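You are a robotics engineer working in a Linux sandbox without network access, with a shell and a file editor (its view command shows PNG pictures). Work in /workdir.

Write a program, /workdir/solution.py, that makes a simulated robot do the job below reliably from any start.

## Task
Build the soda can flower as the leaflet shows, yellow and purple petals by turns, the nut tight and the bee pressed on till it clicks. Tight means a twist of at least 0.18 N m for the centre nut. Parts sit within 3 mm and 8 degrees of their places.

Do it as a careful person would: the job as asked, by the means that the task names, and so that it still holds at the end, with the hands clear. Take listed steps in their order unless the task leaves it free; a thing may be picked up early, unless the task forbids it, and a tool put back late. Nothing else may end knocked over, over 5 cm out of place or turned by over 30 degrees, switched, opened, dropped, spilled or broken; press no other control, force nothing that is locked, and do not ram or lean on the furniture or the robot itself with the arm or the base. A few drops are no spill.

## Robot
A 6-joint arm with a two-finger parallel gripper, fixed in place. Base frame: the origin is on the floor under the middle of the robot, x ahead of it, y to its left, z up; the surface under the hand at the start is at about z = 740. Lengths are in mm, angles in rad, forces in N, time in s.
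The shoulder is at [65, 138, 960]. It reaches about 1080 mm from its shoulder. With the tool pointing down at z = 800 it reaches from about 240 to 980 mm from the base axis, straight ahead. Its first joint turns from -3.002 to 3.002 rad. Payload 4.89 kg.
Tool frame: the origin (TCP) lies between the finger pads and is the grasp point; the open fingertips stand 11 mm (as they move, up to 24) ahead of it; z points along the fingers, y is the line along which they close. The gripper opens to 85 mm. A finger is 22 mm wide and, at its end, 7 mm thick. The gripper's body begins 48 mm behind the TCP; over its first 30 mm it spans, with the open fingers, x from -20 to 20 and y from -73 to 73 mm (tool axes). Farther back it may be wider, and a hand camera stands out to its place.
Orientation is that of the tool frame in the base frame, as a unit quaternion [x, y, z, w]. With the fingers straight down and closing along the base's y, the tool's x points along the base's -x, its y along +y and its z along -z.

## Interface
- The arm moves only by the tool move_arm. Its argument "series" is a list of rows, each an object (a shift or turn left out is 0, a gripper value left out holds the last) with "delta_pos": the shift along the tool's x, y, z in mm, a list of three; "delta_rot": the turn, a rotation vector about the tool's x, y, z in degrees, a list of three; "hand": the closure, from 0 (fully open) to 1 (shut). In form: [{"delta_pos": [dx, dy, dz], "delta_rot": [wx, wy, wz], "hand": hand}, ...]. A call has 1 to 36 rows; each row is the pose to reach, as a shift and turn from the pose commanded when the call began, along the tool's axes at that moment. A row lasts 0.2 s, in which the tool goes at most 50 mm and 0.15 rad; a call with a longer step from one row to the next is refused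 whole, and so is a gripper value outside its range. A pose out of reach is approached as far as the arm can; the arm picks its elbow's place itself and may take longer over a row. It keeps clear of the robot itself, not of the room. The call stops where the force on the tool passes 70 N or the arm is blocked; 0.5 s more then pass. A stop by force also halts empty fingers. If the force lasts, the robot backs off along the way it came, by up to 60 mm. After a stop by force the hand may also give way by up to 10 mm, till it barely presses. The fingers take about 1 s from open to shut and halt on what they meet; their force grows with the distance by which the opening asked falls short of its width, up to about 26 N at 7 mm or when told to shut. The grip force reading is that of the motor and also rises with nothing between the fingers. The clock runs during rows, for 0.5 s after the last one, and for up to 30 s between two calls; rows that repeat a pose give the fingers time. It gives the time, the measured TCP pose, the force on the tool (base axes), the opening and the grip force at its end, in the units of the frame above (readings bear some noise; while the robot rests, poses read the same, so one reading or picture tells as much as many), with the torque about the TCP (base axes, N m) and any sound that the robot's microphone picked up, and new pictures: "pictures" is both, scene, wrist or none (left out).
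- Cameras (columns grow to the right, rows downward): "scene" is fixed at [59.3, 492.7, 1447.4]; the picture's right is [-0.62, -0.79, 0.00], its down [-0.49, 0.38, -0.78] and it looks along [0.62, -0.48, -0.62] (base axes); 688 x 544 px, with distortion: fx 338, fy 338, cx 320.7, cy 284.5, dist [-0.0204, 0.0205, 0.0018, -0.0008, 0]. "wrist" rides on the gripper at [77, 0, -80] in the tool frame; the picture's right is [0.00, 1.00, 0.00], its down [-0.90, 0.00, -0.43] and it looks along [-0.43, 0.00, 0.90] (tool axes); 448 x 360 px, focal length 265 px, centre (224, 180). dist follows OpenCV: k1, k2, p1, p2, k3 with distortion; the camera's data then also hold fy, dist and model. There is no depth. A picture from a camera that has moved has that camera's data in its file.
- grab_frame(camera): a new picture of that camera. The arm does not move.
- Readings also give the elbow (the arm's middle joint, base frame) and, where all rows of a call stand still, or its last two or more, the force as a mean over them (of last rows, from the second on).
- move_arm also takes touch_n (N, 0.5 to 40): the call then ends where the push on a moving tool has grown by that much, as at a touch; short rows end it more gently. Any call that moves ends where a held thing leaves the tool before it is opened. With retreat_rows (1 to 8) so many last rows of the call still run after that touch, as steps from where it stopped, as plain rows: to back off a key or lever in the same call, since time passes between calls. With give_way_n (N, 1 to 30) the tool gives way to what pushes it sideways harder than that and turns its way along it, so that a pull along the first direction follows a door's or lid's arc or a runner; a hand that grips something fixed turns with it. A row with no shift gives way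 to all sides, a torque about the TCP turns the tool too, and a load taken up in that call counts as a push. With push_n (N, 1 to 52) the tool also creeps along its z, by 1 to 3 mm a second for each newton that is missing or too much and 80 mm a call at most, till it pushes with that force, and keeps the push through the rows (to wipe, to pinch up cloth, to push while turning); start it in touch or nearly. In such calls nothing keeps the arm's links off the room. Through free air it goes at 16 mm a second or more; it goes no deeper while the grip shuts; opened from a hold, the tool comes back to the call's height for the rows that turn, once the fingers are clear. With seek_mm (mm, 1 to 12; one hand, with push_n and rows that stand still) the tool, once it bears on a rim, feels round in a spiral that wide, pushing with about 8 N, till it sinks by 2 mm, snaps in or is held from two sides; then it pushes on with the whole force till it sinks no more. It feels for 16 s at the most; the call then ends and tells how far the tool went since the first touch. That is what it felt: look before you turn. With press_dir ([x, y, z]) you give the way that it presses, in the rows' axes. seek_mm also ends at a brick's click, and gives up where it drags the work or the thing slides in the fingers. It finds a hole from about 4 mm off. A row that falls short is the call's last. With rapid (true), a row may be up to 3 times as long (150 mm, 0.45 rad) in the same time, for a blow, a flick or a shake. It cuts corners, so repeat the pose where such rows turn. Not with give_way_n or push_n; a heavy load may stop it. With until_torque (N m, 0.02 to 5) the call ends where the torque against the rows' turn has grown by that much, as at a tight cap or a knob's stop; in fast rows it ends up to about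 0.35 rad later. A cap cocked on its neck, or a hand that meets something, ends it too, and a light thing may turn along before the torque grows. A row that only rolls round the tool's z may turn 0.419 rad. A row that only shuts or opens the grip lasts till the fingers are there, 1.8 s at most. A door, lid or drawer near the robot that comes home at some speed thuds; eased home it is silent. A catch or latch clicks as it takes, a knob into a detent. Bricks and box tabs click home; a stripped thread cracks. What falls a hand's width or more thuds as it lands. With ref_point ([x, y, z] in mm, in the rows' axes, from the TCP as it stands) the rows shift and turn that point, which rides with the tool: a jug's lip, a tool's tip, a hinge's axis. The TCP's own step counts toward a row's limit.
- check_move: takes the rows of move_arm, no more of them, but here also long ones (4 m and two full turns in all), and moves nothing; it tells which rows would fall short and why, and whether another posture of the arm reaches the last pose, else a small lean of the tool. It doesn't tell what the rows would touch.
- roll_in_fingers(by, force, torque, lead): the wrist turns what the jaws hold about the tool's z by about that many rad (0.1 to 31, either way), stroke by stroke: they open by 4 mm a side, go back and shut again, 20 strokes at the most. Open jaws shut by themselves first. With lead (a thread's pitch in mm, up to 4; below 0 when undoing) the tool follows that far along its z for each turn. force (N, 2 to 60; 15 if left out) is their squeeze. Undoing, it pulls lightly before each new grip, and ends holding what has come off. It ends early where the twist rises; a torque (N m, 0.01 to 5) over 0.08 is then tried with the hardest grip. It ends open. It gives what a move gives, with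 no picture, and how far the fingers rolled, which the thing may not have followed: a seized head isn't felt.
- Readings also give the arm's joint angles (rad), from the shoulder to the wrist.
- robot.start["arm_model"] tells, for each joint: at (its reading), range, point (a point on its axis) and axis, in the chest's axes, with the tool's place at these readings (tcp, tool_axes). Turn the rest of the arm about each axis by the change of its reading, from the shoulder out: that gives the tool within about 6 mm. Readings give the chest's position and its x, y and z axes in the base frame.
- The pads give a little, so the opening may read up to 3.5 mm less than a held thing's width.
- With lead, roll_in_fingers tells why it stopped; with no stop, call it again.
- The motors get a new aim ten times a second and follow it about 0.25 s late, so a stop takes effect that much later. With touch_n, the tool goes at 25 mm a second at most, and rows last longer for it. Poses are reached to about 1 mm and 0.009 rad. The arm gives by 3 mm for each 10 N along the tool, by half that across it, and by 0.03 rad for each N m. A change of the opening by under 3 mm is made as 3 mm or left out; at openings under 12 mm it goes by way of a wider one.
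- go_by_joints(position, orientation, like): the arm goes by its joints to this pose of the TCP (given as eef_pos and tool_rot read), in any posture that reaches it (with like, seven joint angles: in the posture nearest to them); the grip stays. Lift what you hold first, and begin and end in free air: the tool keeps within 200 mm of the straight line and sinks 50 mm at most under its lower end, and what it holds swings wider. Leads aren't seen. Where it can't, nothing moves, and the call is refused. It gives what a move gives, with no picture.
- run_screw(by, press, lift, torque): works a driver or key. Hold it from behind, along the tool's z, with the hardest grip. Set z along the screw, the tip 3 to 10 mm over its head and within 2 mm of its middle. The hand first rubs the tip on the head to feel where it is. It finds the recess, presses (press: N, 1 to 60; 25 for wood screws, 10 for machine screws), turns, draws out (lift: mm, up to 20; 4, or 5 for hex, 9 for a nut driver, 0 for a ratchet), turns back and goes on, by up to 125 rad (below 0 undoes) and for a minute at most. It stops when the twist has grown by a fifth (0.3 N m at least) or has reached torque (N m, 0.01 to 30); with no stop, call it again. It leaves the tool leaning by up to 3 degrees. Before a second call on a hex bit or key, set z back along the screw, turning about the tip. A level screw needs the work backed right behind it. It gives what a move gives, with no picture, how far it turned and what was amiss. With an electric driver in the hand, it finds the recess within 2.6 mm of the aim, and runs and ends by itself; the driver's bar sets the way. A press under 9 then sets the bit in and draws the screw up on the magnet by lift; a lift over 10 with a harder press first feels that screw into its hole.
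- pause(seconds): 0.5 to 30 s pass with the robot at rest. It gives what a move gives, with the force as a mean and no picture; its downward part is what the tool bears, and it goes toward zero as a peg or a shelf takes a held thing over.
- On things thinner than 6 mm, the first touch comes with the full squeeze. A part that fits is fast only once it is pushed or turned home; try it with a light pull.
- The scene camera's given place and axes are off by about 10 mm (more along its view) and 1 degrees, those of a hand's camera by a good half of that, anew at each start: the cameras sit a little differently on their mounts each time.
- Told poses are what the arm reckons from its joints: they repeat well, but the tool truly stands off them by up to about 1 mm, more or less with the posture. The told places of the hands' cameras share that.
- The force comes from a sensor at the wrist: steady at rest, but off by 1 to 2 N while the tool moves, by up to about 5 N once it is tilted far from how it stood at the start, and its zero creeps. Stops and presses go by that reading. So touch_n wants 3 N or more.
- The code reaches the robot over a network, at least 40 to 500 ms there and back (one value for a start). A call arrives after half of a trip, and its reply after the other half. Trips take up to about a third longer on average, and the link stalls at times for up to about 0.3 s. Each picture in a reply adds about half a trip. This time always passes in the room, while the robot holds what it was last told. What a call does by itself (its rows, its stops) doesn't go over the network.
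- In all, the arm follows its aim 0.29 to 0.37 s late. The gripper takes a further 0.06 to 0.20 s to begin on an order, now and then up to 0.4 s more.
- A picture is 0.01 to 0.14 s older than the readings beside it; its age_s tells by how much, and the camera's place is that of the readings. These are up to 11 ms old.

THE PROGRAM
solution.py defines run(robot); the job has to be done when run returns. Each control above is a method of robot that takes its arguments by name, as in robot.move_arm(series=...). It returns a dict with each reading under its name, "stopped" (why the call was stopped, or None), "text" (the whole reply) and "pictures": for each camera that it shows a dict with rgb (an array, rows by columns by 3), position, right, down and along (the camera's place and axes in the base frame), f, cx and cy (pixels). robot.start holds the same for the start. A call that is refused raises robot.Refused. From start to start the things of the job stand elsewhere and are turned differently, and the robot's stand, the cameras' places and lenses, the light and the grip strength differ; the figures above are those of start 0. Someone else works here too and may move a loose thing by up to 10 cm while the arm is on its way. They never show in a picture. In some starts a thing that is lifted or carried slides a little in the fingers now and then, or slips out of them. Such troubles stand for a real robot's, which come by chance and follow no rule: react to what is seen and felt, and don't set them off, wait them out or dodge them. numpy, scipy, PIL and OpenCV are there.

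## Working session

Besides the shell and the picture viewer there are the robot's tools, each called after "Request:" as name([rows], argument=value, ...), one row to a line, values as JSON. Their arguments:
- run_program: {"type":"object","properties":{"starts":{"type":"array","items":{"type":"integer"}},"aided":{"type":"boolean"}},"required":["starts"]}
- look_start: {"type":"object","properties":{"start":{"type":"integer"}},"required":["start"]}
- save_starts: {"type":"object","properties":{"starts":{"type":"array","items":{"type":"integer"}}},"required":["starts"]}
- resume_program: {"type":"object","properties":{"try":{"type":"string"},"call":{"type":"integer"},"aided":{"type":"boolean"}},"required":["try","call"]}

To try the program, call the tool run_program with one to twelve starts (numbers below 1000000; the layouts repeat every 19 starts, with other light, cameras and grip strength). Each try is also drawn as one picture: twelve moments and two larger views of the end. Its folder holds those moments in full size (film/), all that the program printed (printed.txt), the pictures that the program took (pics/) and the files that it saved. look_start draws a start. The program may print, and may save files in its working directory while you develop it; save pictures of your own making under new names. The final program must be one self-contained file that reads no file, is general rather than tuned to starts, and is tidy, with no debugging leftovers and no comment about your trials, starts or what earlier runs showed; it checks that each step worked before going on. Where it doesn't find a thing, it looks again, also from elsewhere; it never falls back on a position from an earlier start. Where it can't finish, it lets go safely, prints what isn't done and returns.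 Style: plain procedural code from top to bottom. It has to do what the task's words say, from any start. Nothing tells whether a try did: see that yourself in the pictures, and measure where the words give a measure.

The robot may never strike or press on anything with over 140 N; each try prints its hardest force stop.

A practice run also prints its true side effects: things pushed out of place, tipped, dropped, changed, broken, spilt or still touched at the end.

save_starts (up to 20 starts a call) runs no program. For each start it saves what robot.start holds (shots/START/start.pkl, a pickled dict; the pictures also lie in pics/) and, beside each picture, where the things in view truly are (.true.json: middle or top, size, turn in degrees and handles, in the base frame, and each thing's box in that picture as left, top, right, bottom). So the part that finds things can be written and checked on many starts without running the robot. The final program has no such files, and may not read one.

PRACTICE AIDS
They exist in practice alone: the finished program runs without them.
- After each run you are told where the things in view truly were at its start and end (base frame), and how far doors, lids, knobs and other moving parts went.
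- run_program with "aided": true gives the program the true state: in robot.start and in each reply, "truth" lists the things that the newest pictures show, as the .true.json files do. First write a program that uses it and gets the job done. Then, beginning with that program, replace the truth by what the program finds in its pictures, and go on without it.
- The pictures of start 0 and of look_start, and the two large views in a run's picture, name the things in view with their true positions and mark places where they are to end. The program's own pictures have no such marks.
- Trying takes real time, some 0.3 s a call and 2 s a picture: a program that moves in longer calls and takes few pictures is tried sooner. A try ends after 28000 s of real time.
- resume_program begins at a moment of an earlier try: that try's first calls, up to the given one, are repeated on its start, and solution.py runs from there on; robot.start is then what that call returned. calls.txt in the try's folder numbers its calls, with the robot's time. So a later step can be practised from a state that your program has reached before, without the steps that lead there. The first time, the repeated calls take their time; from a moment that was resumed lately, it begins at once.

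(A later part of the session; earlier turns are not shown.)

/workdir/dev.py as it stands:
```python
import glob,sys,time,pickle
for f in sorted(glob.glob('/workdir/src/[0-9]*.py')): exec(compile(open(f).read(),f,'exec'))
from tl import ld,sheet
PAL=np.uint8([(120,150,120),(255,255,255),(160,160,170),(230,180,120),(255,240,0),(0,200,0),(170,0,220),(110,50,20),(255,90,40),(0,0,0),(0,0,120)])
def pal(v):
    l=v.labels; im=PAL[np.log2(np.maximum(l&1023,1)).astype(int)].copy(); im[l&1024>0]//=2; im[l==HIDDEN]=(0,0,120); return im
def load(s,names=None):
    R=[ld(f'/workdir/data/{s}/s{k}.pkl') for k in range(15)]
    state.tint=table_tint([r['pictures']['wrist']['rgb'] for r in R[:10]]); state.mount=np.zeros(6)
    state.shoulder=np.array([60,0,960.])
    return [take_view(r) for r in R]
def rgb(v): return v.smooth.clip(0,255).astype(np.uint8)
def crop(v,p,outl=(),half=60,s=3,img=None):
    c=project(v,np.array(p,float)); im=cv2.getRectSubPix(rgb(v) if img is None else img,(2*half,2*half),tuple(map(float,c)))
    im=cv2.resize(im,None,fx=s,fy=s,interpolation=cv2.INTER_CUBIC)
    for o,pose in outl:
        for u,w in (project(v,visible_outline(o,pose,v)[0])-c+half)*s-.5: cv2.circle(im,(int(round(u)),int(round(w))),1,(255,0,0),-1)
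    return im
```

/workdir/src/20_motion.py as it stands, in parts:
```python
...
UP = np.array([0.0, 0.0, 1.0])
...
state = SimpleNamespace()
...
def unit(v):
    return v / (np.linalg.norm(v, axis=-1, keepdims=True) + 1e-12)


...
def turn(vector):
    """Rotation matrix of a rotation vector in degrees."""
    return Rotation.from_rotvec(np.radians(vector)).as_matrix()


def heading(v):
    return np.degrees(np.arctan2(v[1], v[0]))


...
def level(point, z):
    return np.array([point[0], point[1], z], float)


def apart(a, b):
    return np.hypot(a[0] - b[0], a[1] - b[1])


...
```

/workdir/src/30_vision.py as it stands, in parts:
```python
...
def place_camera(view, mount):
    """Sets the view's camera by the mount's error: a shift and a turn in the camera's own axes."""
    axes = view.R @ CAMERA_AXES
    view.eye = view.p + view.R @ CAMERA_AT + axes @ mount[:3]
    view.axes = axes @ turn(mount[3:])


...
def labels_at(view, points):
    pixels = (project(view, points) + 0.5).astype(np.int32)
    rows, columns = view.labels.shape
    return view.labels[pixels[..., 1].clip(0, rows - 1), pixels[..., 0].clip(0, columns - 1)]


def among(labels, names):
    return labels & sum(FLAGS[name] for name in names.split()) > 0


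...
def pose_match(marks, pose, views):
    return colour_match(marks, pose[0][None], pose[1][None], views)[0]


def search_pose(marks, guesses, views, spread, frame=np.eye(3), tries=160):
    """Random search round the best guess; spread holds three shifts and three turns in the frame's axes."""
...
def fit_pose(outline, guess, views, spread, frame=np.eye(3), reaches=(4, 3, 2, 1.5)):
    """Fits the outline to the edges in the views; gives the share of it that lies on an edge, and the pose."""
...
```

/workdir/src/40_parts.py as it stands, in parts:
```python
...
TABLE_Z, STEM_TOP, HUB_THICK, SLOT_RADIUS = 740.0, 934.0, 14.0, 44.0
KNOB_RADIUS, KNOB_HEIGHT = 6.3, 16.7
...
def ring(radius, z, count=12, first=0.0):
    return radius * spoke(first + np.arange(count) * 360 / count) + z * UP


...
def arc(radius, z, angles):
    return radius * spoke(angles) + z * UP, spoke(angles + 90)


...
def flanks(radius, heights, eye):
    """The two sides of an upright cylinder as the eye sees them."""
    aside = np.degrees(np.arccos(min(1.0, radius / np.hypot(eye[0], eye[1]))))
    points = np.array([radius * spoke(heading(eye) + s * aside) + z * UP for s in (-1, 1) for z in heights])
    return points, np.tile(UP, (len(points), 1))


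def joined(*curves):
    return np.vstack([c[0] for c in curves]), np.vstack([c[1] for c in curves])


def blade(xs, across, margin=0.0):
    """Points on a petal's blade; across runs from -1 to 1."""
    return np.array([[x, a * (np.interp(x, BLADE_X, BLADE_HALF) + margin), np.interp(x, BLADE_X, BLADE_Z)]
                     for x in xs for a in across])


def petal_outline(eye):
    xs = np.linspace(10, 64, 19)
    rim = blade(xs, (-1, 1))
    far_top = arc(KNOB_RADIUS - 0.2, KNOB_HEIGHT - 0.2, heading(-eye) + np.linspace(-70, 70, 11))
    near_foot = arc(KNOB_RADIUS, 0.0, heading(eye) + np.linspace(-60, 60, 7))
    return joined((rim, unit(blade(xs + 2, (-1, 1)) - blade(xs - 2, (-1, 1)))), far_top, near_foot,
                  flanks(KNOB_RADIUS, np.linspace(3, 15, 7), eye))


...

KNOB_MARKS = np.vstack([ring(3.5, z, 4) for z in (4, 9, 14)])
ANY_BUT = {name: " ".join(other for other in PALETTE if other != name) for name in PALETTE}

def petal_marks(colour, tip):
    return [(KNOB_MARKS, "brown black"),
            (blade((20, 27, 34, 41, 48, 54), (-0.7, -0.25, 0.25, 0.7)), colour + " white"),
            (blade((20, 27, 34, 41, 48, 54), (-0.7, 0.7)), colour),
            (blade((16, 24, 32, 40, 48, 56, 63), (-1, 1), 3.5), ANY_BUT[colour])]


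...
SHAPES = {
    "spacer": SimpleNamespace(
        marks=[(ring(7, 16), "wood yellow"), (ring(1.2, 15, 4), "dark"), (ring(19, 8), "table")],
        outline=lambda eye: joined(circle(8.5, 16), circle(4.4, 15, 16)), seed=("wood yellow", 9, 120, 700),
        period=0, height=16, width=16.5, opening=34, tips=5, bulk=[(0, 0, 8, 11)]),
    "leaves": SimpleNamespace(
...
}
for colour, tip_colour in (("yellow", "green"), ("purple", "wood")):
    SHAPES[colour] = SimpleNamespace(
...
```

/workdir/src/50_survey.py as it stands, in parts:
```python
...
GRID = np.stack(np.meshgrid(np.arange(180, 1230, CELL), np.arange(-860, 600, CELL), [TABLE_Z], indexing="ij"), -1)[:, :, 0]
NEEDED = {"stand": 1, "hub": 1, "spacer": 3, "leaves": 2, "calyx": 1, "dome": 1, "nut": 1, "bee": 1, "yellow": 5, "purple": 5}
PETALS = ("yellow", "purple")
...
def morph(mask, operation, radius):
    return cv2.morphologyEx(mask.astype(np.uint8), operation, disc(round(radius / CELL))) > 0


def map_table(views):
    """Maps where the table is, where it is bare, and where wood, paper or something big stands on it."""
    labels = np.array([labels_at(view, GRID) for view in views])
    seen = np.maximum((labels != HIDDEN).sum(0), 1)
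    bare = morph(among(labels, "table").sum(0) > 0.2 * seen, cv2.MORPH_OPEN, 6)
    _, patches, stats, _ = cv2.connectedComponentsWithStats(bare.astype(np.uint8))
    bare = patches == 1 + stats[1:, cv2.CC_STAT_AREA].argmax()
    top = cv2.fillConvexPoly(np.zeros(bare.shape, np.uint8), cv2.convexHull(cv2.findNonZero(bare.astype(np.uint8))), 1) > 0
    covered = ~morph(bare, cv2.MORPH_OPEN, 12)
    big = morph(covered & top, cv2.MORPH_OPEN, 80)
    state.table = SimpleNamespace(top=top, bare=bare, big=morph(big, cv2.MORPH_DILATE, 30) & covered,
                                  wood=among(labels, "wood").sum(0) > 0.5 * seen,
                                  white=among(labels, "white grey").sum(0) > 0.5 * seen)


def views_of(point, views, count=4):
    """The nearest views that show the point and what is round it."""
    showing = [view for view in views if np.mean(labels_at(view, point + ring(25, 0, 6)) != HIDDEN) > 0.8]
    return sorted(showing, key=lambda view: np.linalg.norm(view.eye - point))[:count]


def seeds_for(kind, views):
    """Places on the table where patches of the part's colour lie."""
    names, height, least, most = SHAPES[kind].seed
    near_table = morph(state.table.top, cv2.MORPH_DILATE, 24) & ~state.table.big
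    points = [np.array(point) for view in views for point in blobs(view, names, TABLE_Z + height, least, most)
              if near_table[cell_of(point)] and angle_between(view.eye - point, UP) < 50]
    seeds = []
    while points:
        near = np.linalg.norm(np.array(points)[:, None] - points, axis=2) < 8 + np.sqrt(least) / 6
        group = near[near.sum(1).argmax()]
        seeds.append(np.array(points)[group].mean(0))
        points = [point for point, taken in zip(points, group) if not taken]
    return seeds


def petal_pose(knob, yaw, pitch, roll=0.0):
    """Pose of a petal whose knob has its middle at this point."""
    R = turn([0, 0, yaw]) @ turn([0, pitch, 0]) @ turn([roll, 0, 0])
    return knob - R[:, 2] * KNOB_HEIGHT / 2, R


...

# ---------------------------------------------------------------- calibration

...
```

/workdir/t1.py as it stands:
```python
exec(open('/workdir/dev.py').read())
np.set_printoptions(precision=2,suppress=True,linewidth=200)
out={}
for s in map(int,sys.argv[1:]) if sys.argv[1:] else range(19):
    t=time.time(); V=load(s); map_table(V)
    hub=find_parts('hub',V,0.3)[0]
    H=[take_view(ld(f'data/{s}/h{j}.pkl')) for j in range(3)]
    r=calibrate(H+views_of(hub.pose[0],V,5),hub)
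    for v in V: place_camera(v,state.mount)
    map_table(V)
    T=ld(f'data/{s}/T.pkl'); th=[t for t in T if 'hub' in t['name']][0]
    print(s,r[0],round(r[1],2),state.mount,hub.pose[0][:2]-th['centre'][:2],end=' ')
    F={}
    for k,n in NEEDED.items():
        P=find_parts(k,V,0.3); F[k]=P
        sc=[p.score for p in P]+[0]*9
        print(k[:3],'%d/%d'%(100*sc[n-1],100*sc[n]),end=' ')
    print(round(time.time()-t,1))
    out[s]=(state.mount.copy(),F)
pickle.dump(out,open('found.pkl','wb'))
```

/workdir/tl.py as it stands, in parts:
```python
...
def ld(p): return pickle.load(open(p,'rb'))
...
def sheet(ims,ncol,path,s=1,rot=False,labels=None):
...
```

View /workdir/v/a.png

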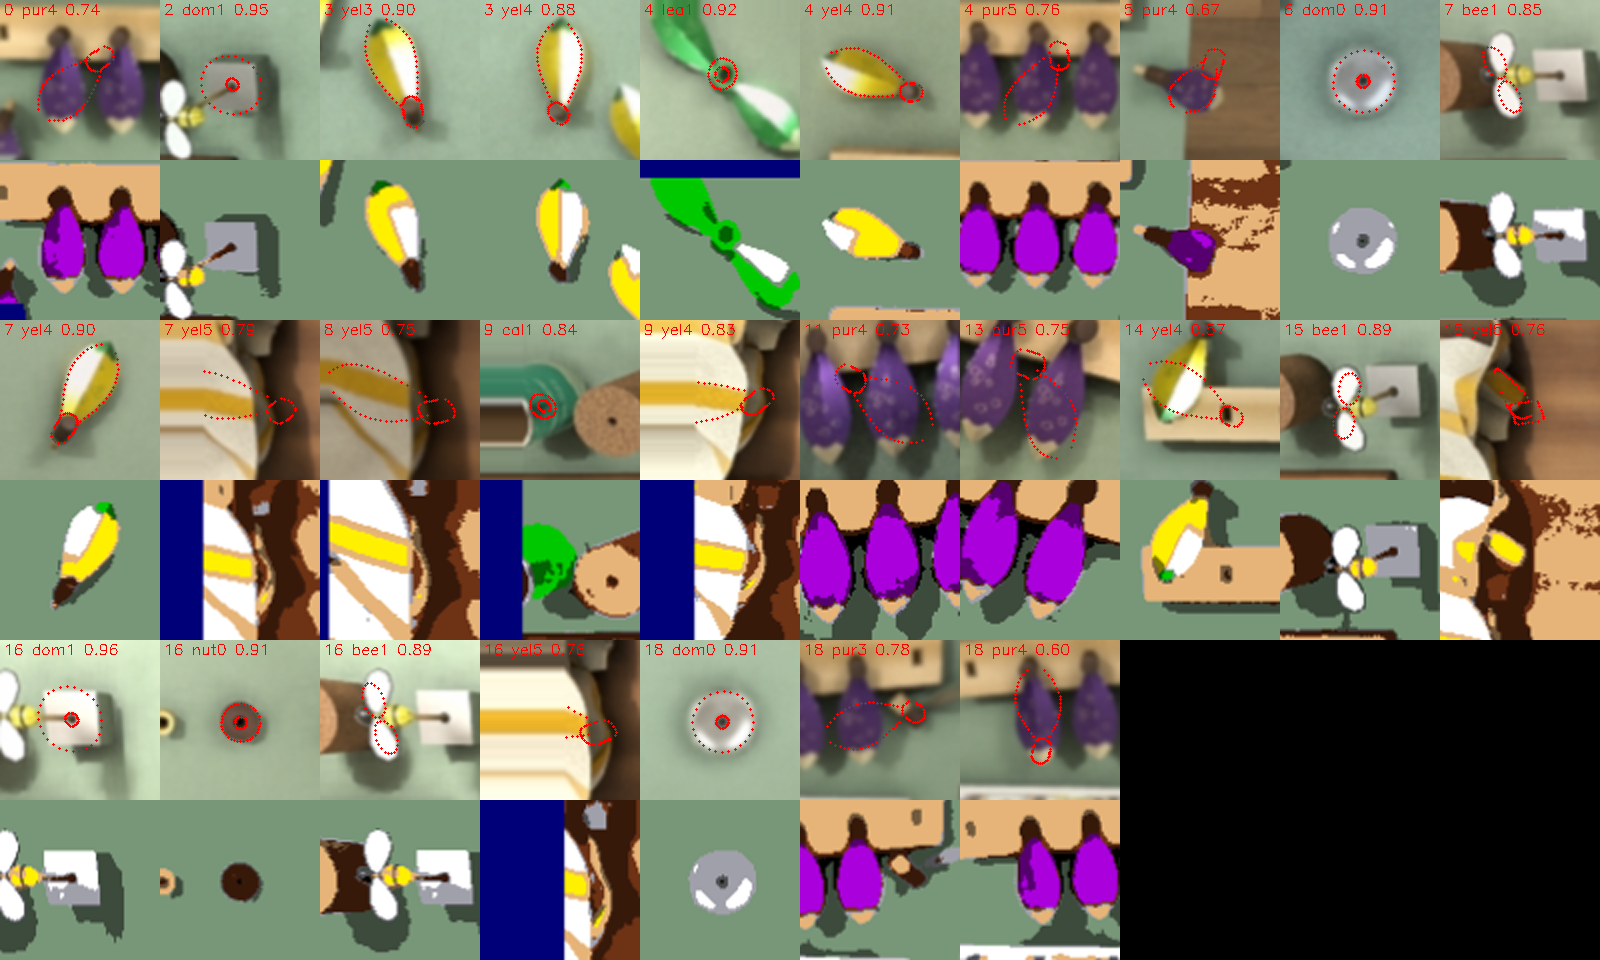

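```bash
cd /workdir && python3 - <<'E'
s=open('src/40_parts.py').read()
s=s[:s.index('for colour, tip_colour in')]+'''for colour in ("yellow", "purple"):
    SHAPES[colour] = SimpleNamespace(
        marks=petal_marks(colour), outline=petal_outline, seed=(colour, 22, 250, 2200), period=360, width=12.7, opening=21,
        tips=6.5, bulk=[(0, 0, 9, 8), (0, 0, -6, 6)] + [(*point, 6) for point in blade(range(16, 68, 10), (-0.6, 0.6))])
# A petal on its side shows little more than knob and tab from above.
SHAPES["lying"] = SimpleNamespace(
    **{**vars(SHAPES["yellow"]), "seed": ("wood", 15, 40, 330), "outline": lambda eye: joined(knob_outline(eye), TAB_OUTLINE),
       "marks": [(KNOB_MARKS, "brown black"), (np.array([(x, 0, z) for x in (-2.5, 2.5) for z in (-9, -6, -3)]), "wood"),
                 (np.array([(x, 0, z) for x in (-13, 13) for z in (-10, -4, 13, 19)] + [(0, 0, 26)]), "table"),
                 (np.array([(x, 0, z) for x in (-9, 9) for z in (-10, -6)] + [(0, 0, -17)]), ANY_BUT["wood"])]})


'''
s=s.replace("def petal_marks(colour, tip):","def petal_marks(colour):")
s=s.replace('''def petal_outline(eye):
    xs = np.linspace(10, 64, 19)
    rim = blade(xs, (-1, 1))
    far_top = arc(KNOB_RADIUS - 0.2, KNOB_HEIGHT - 0.2, heading(-eye) + np.linspace(-70, 70, 11))
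    near_foot = arc(KNOB_RADIUS, 0.0, heading(eye) + np.linspace(-60, 60, 7))
    return joined((rim, unit(blade(xs + 2, (-1, 1)) - blade(xs - 2, (-1, 1)))), far_top, near_foot,
                  flanks(KNOB_RADIUS, np.linspace(3, 15, 7), eye))
''','''def knob_outline(eye):
    far_top = arc(KNOB_RADIUS - 0.2, KNOB_HEIGHT - 0.2, heading(-eye) + np.linspace(-70, 70, 11))
    near_foot = arc(KNOB_RADIUS, 0.0, heading(eye) + np.linspace(-60, 60, 7))
    return joined(far_top, near_foot, flanks(KNOB_RADIUS, np.linspace(3, 15, 7), eye))


def petal_outline(eye):
    xs = np.linspace(10, 64, 19)
    return joined((blade(xs, (-1, 1)), unit(blade(xs + 2, (-1, 1)) - blade(xs - 2, (-1, 1)))), knob_outline(eye))
''')
s=s.replace('''KNOB_MARKS =''','''TAB_OUTLINE = (np.array([(x, 0, z) for x in (-4.7, 4.7) for z in (-9, -6, -3)] + [(-2, 0, -12), (2, 0, -12)]),
               np.array([(0, 0, 1)] * 6 + [(1, 0, 0)] * 2))
KNOB_MARKS =''')
s=s.replace('''(blade((20, 27, 34, 41, 48, 54), (-0.7, -0.25, 0.25, 0.7)), colour + " white"),
            (blade((20, 27, 34, 41, 48, 54), (-0.7, 0.7)), colour),''','''(blade((14, 20, 27, 34, 41, 48, 54), (-0.7, -0.25, 0.25, 0.7)), colour + " white"),''')
s=s.replace('(blade((16, 24, 32, 40, 48, 56, 63), (-1, 1), 3.5), ANY_BUT[colour])]','(blade((16, 24, 32, 40, 48, 56, 63), (-1, 1), 3.5), ANY_BUT[colour].replace("white", ""))]')
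open('src/40_parts.py','w').write(s)

s=open('src/50_survey.py').read()
s=s.replace('near_table = morph(state.table.top, cv2.MORPH_DILATE, 24) & ~state.table.big','near_table = morph(state.table.bare, cv2.MORPH_DILATE, 72) & ~state.table.big')
s=s.replace('wood=among(labels, "wood").sum(0) > 0.5 * seen,','wood=sum(among(labels_at(view, GRID + 19 * UP), "wood") for view in views) > 0.55 * seen,')
a=s.index('def petal_pose('); b=s.index('# ---------------------------------------------------------------- calibration')
s=s[:a]+'''def attitude(yaw, pitch=0.0, roll=0.0):
    return turn([0, 0, yaw]) @ turn([0, pitch, 0]) @ turn([roll, 0, 0])


def middle_of(kind, pose):
    """The point of a part that its patch of colour is centred on."""
    return pose[0] + pose[1] @ ([38, 0, 12] if kind in PETALS else [0, 0, -6] if kind == "lying" else [0, 0, 0])


def search_part(kind, seed, views):
    """The best match for a part near the seed, from the colours alone."""
    shape = SHAPES[kind]
    if kind in PETALS:
        turns = [(attitude(yaw, pitch), z) for yaw in range(0, 360, 12) for pitch, z in ((3, 31), (4, 22), (22, 10), (42, -2))]
        spread = [2.5, 2.5, 2.5, 5, 5, 4]
    elif kind == "lying":
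        turns = [(attitude(yaw, 0, 90), 14) for yaw in range(0, 360, 15)]
        spread = [2, 2, 0.5, 0, 0, 6]
    else:
        turns = [(attitude(yaw), 0) for yaw in np.arange(0, shape.period or 1, 3 if kind == "hub" else 12)]
        spread = [3, 3, 0, 0, 0, 5 if shape.period else 0]
    guesses = [(level(seed, TABLE_Z + z) + shift - middle_of(kind, (0, R)), R)
               for R, z in turns for shift in [0 * UP, *ring(4.5, 0, 6), *ring(9, 0, 10)]]
    return search_pose(shape.marks, guesses, views, spread)


def measure_part(kind, pose, views):
    """Fits a loose part to the views; gives how sure the fit is, and the pose."""
    shape = SHAPES[kind]
    if kind in PETALS:
        spread = [4, 4, 3, 5, 5, 6]
    else:
        spread = [4, 4, 0.3, 0.01, 0.01, 6 if kind in ("hub", "bee", "lying") else 0.01]
    share, pose = fit_pose(shape.outline, pose, views, spread, reaches=(3, 2, 1.5))
    return pose_match(shape.marks, pose, views) ** 2 * (0.5 + 0.5 * share), pose


def find_parts(kind, views, least):
    """All parts of a kind that the views show, the surest first."""
    found = []
    for seed in seeds_for(kind, views):
        near = views_of(seed, views)
        score, pose = search_part(kind, seed, near) if near else (0, None)
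        if score ** 2 > least:
            score, pose = measure_part(kind, pose, near)
            found.append(SimpleNamespace(kind=kind, score=score, pose=pose))
    parts = []
    for part in sorted(found, key=lambda part: -part.score):
        if part.score > least and all(apart(middle_of(kind, part.pose), middle_of(kind, other.pose)) > 18 for other in parts):
            parts.append(part)
    return parts


'''+s[b:]
open('src/50_survey.py','w').write(s)
s=open('t1.py').read()
s=s.replace("for k,n in NEEDED.items():","for k,n in {**NEEDED,'lying':1}.items():").replace("find_parts(k,V,0.3)","find_parts(k,V,0.2)").replace("state.mount,hub.pose[0][:2]-th['centre'][:2],","")
open('t1.py','w').write(s)
E
python3 t1.py; python3 - <<'E'
import cv2,glob
F=sorted(glob.glob('/workdir/runs/016_start3/film/*'))+sorted(glob.glob('/workdir/runs/006_start13/film/*'))
print(len(F),F[:3],cv2.imread(F[0]).shape)
import numpy as np
cv2.imwrite('/workdir/v/a.png',np.hstack([cv2.imread(F[i]) for i in (9,11)]))
E
```

```text
0 8 0.25 sta 83/0 hub 98/0 spa 98/22 lea 90/29 cal 97/48 dom 89/23 nut 94/38 bee 82/29 yel 89/0 pur 82/0 lyi 35/25 3.6
1 8 0.16 sta 85/0 hub 100/0 spa 100/39 lea 91/34 cal 82/48 dom 94/31 nut 92/0 bee 73/0 yel 87/0 pur 95/0 lyi 39/34 3.4
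2 8 0.18 sta 83/0 hub 100/20 spa 93/24 lea 90/32 cal 95/47 dom 91/62 nut 93/25 bee 78/31 yel 89/0 pur 95/0 lyi 36/33 3.4
3 8 0.16 sta 87/0 hub 99/21 spa 96/32 lea 79/30 cal 96/39 dom 89/25 nut 95/39 bee 90/28 yel 84/0 pur 95/0 lyi 38/32 3.5
4 8 0.2 sta 79/0 hub 99/22 spa 100/29 lea 79/27 cal 96/43 dom 89/27 nut 97/0 bee 88/25 yel 85/29 pur 89/0 lyi 42/41 3.7
5 8 0.2 sta 83/0 hub 99/21 spa 91/39 lea 94/30 cal 97/45 dom 91/23 nut 90/41 bee 85/21 yel 86/0 pur 79/0 lyi 35/35 3.6
6 8 0.19 sta 83/0 hub 99/0 spa 99/31 lea 89/29 cal 92/47 dom 69/28 nut 93/29 bee 82/27 yel 91/36 pur 93/0 lyi 46/31 4.4
7 7 0.17 sta 81/0 hub 100/0 spa 98/37 lea 87/36 cal 94/48 dom 94/36 nut 89/23 bee 77/45 yel 88/40 pur 91/0 lyi 42/32 3.4
8 7 0.19 sta 82/0 hub 100/0 spa 100/25 lea 88/35 cal 90/46 dom 86/26 nut 90/30 bee 79/24 yel 81/39 pur 95/0 lyi 42/38 3.4
9 8 0.16 sta 79/0 hub 99/21 spa 100/29 lea 93/29 cal 93/50 dom 95/38 nut 93/23 bee 87/29 yel 0/0 pur 96/0 lyi 52/35 3.2
10 8 0.2 sta 75/0 hub 99/26 spa 97/29 lea 80/29 cal 97/46 dom 90/30 nut 94/26 bee 87/22 yel 87/32 pur 92/0 lyi 49/41 3.7
11 5 0.19 sta 84/0 hub 100/24 spa 99/39 lea 94/28 cal 95/44 dom 88/35 nut 94/24 bee 72/26 yel 90/24 pur 0/0 lyi 65/37 3.3
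12 8 0.18 sta 77/0 hub 99/25 spa 78/36 lea 85/26 cal 86/45 dom 93/34 nut 95/0 bee 72/26 yel 96/0 pur 94/0 lyi 36/33 3.5
13 8 0.16 sta 83/0 hub 99/23 spa 93/0 lea 95/24 cal 67/48 dom 91/25 nut 93/36 bee 74/26 yel 94/0 pur 90/0 lyi 42/35 3.0
14 8 0.17 sta 72/0 hub 92/0 spa 99/38 lea 86/29 cal 92/46 dom 83/32 nut 95/45 bee 79/21 yel 0/0 pur 89/0 lyi 53/36 3.4
15 8 0.22 sta 82/0 hub 99/20 spa 98/30 lea 93/29 cal 95/50 dom 92/23 nut 94/27 bee 78/55 yel 95/29 pur 97/0 lyi 37/33 3.5
16 8 0.16 sta 82/0 hub 99/24 spa 99/26 lea 85/31 cal 97/48 dom 94/69 nut 80/22 bee 77/55 yel 90/0 pur 97/0 lyi 33/31 3.7
17 8 0.2 sta 79/0 hub 100/25 spa 98/37 lea 83/29 cal 95/46 dom 92/29 nut 93/38 bee 78/28 yel 89/0 pur 95/0 lyi 35/33 4.1
18 7 0.19 sta 86/0 hub 99/0 spa 94/35 lea 78/33 cal 79/44 dom 68/30 nut 92/24 bee 80/20 yel 92/0 pur 0/0 lyi 42/39 3.0
24 ['/workdir/runs/016_start3/film/00_0s.png', '/workdir/runs/016_start3/film/01_7s.png', '/workdir/runs/016_start3/film/02_13s.png'] (400, 640, 3)
```

View /workdir/v/a.png

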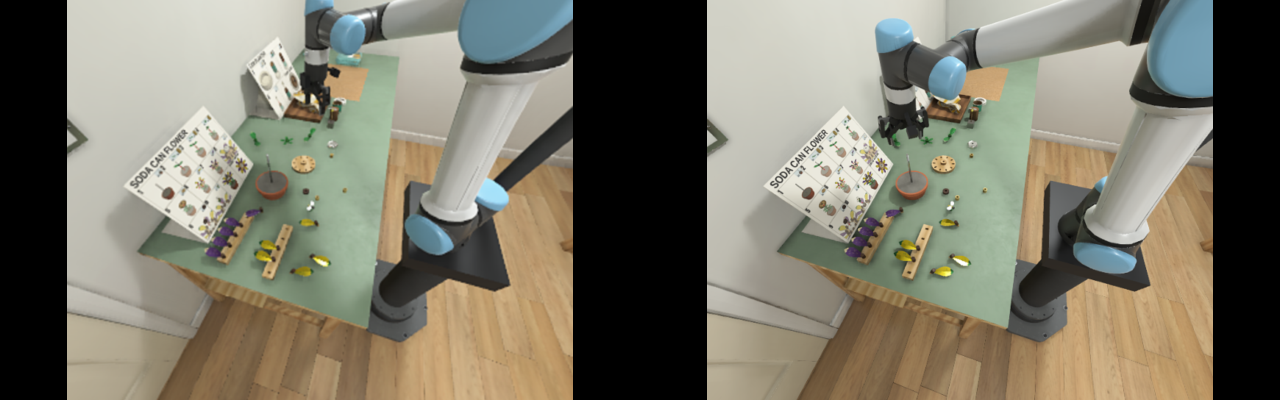

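```bash
cd /workdir && cat > t2.py <<'E'
exec(open('/workdir/dev.py').read())
out=ld('found.pkl'); ims=[];lab=[]
for s in (9,11,14,18,10):
    m,F=out[s]; V=load(s)
    for v in V: place_camera(v,m)
    for p in F['lying'][:1]:
        N=views_of(p.pose[0],V)
        print(s,len(N),np.round(p.pose[0]),[round(pose_match([g],p.pose,N),2) for g in SHAPES['lying'].marks])
        for v in (N*2)[:2]:
            ims.append(np.vstack([crop(v,p.pose[0],[(SHAPES['lying'].outline,p.pose)],20,4),crop(v,p.pose[0],[],20,4,pal(v))])); lab.append('%d %.2f'%(s,p.score))
sheet(ims,10,'v/a.png',1,False,lab)
E
python3 t2.py
```

```text
9 4 [537. 240. 753.] [np.float64(0.92), np.float64(1.0), np.float64(0.57), np.float64(0.76)]
11 4 [720. 264. 754.] [np.float64(0.74), np.float64(0.84), np.float64(0.97), np.float64(1.0)]
14 4 [564. 383. 753.] [np.float64(1.0), np.float64(0.96), np.float64(0.6), np.float64(1.0)]
18 4 [572. 358. 754.] [np.float64(0.68), np.float64(0.56), np.float64(0.76), np.float64(1.0)]
10 4 [600. -24. 754.] [np.float64(0.82), np.float64(0.52), np.float64(0.81), np.float64(1.0)]
```

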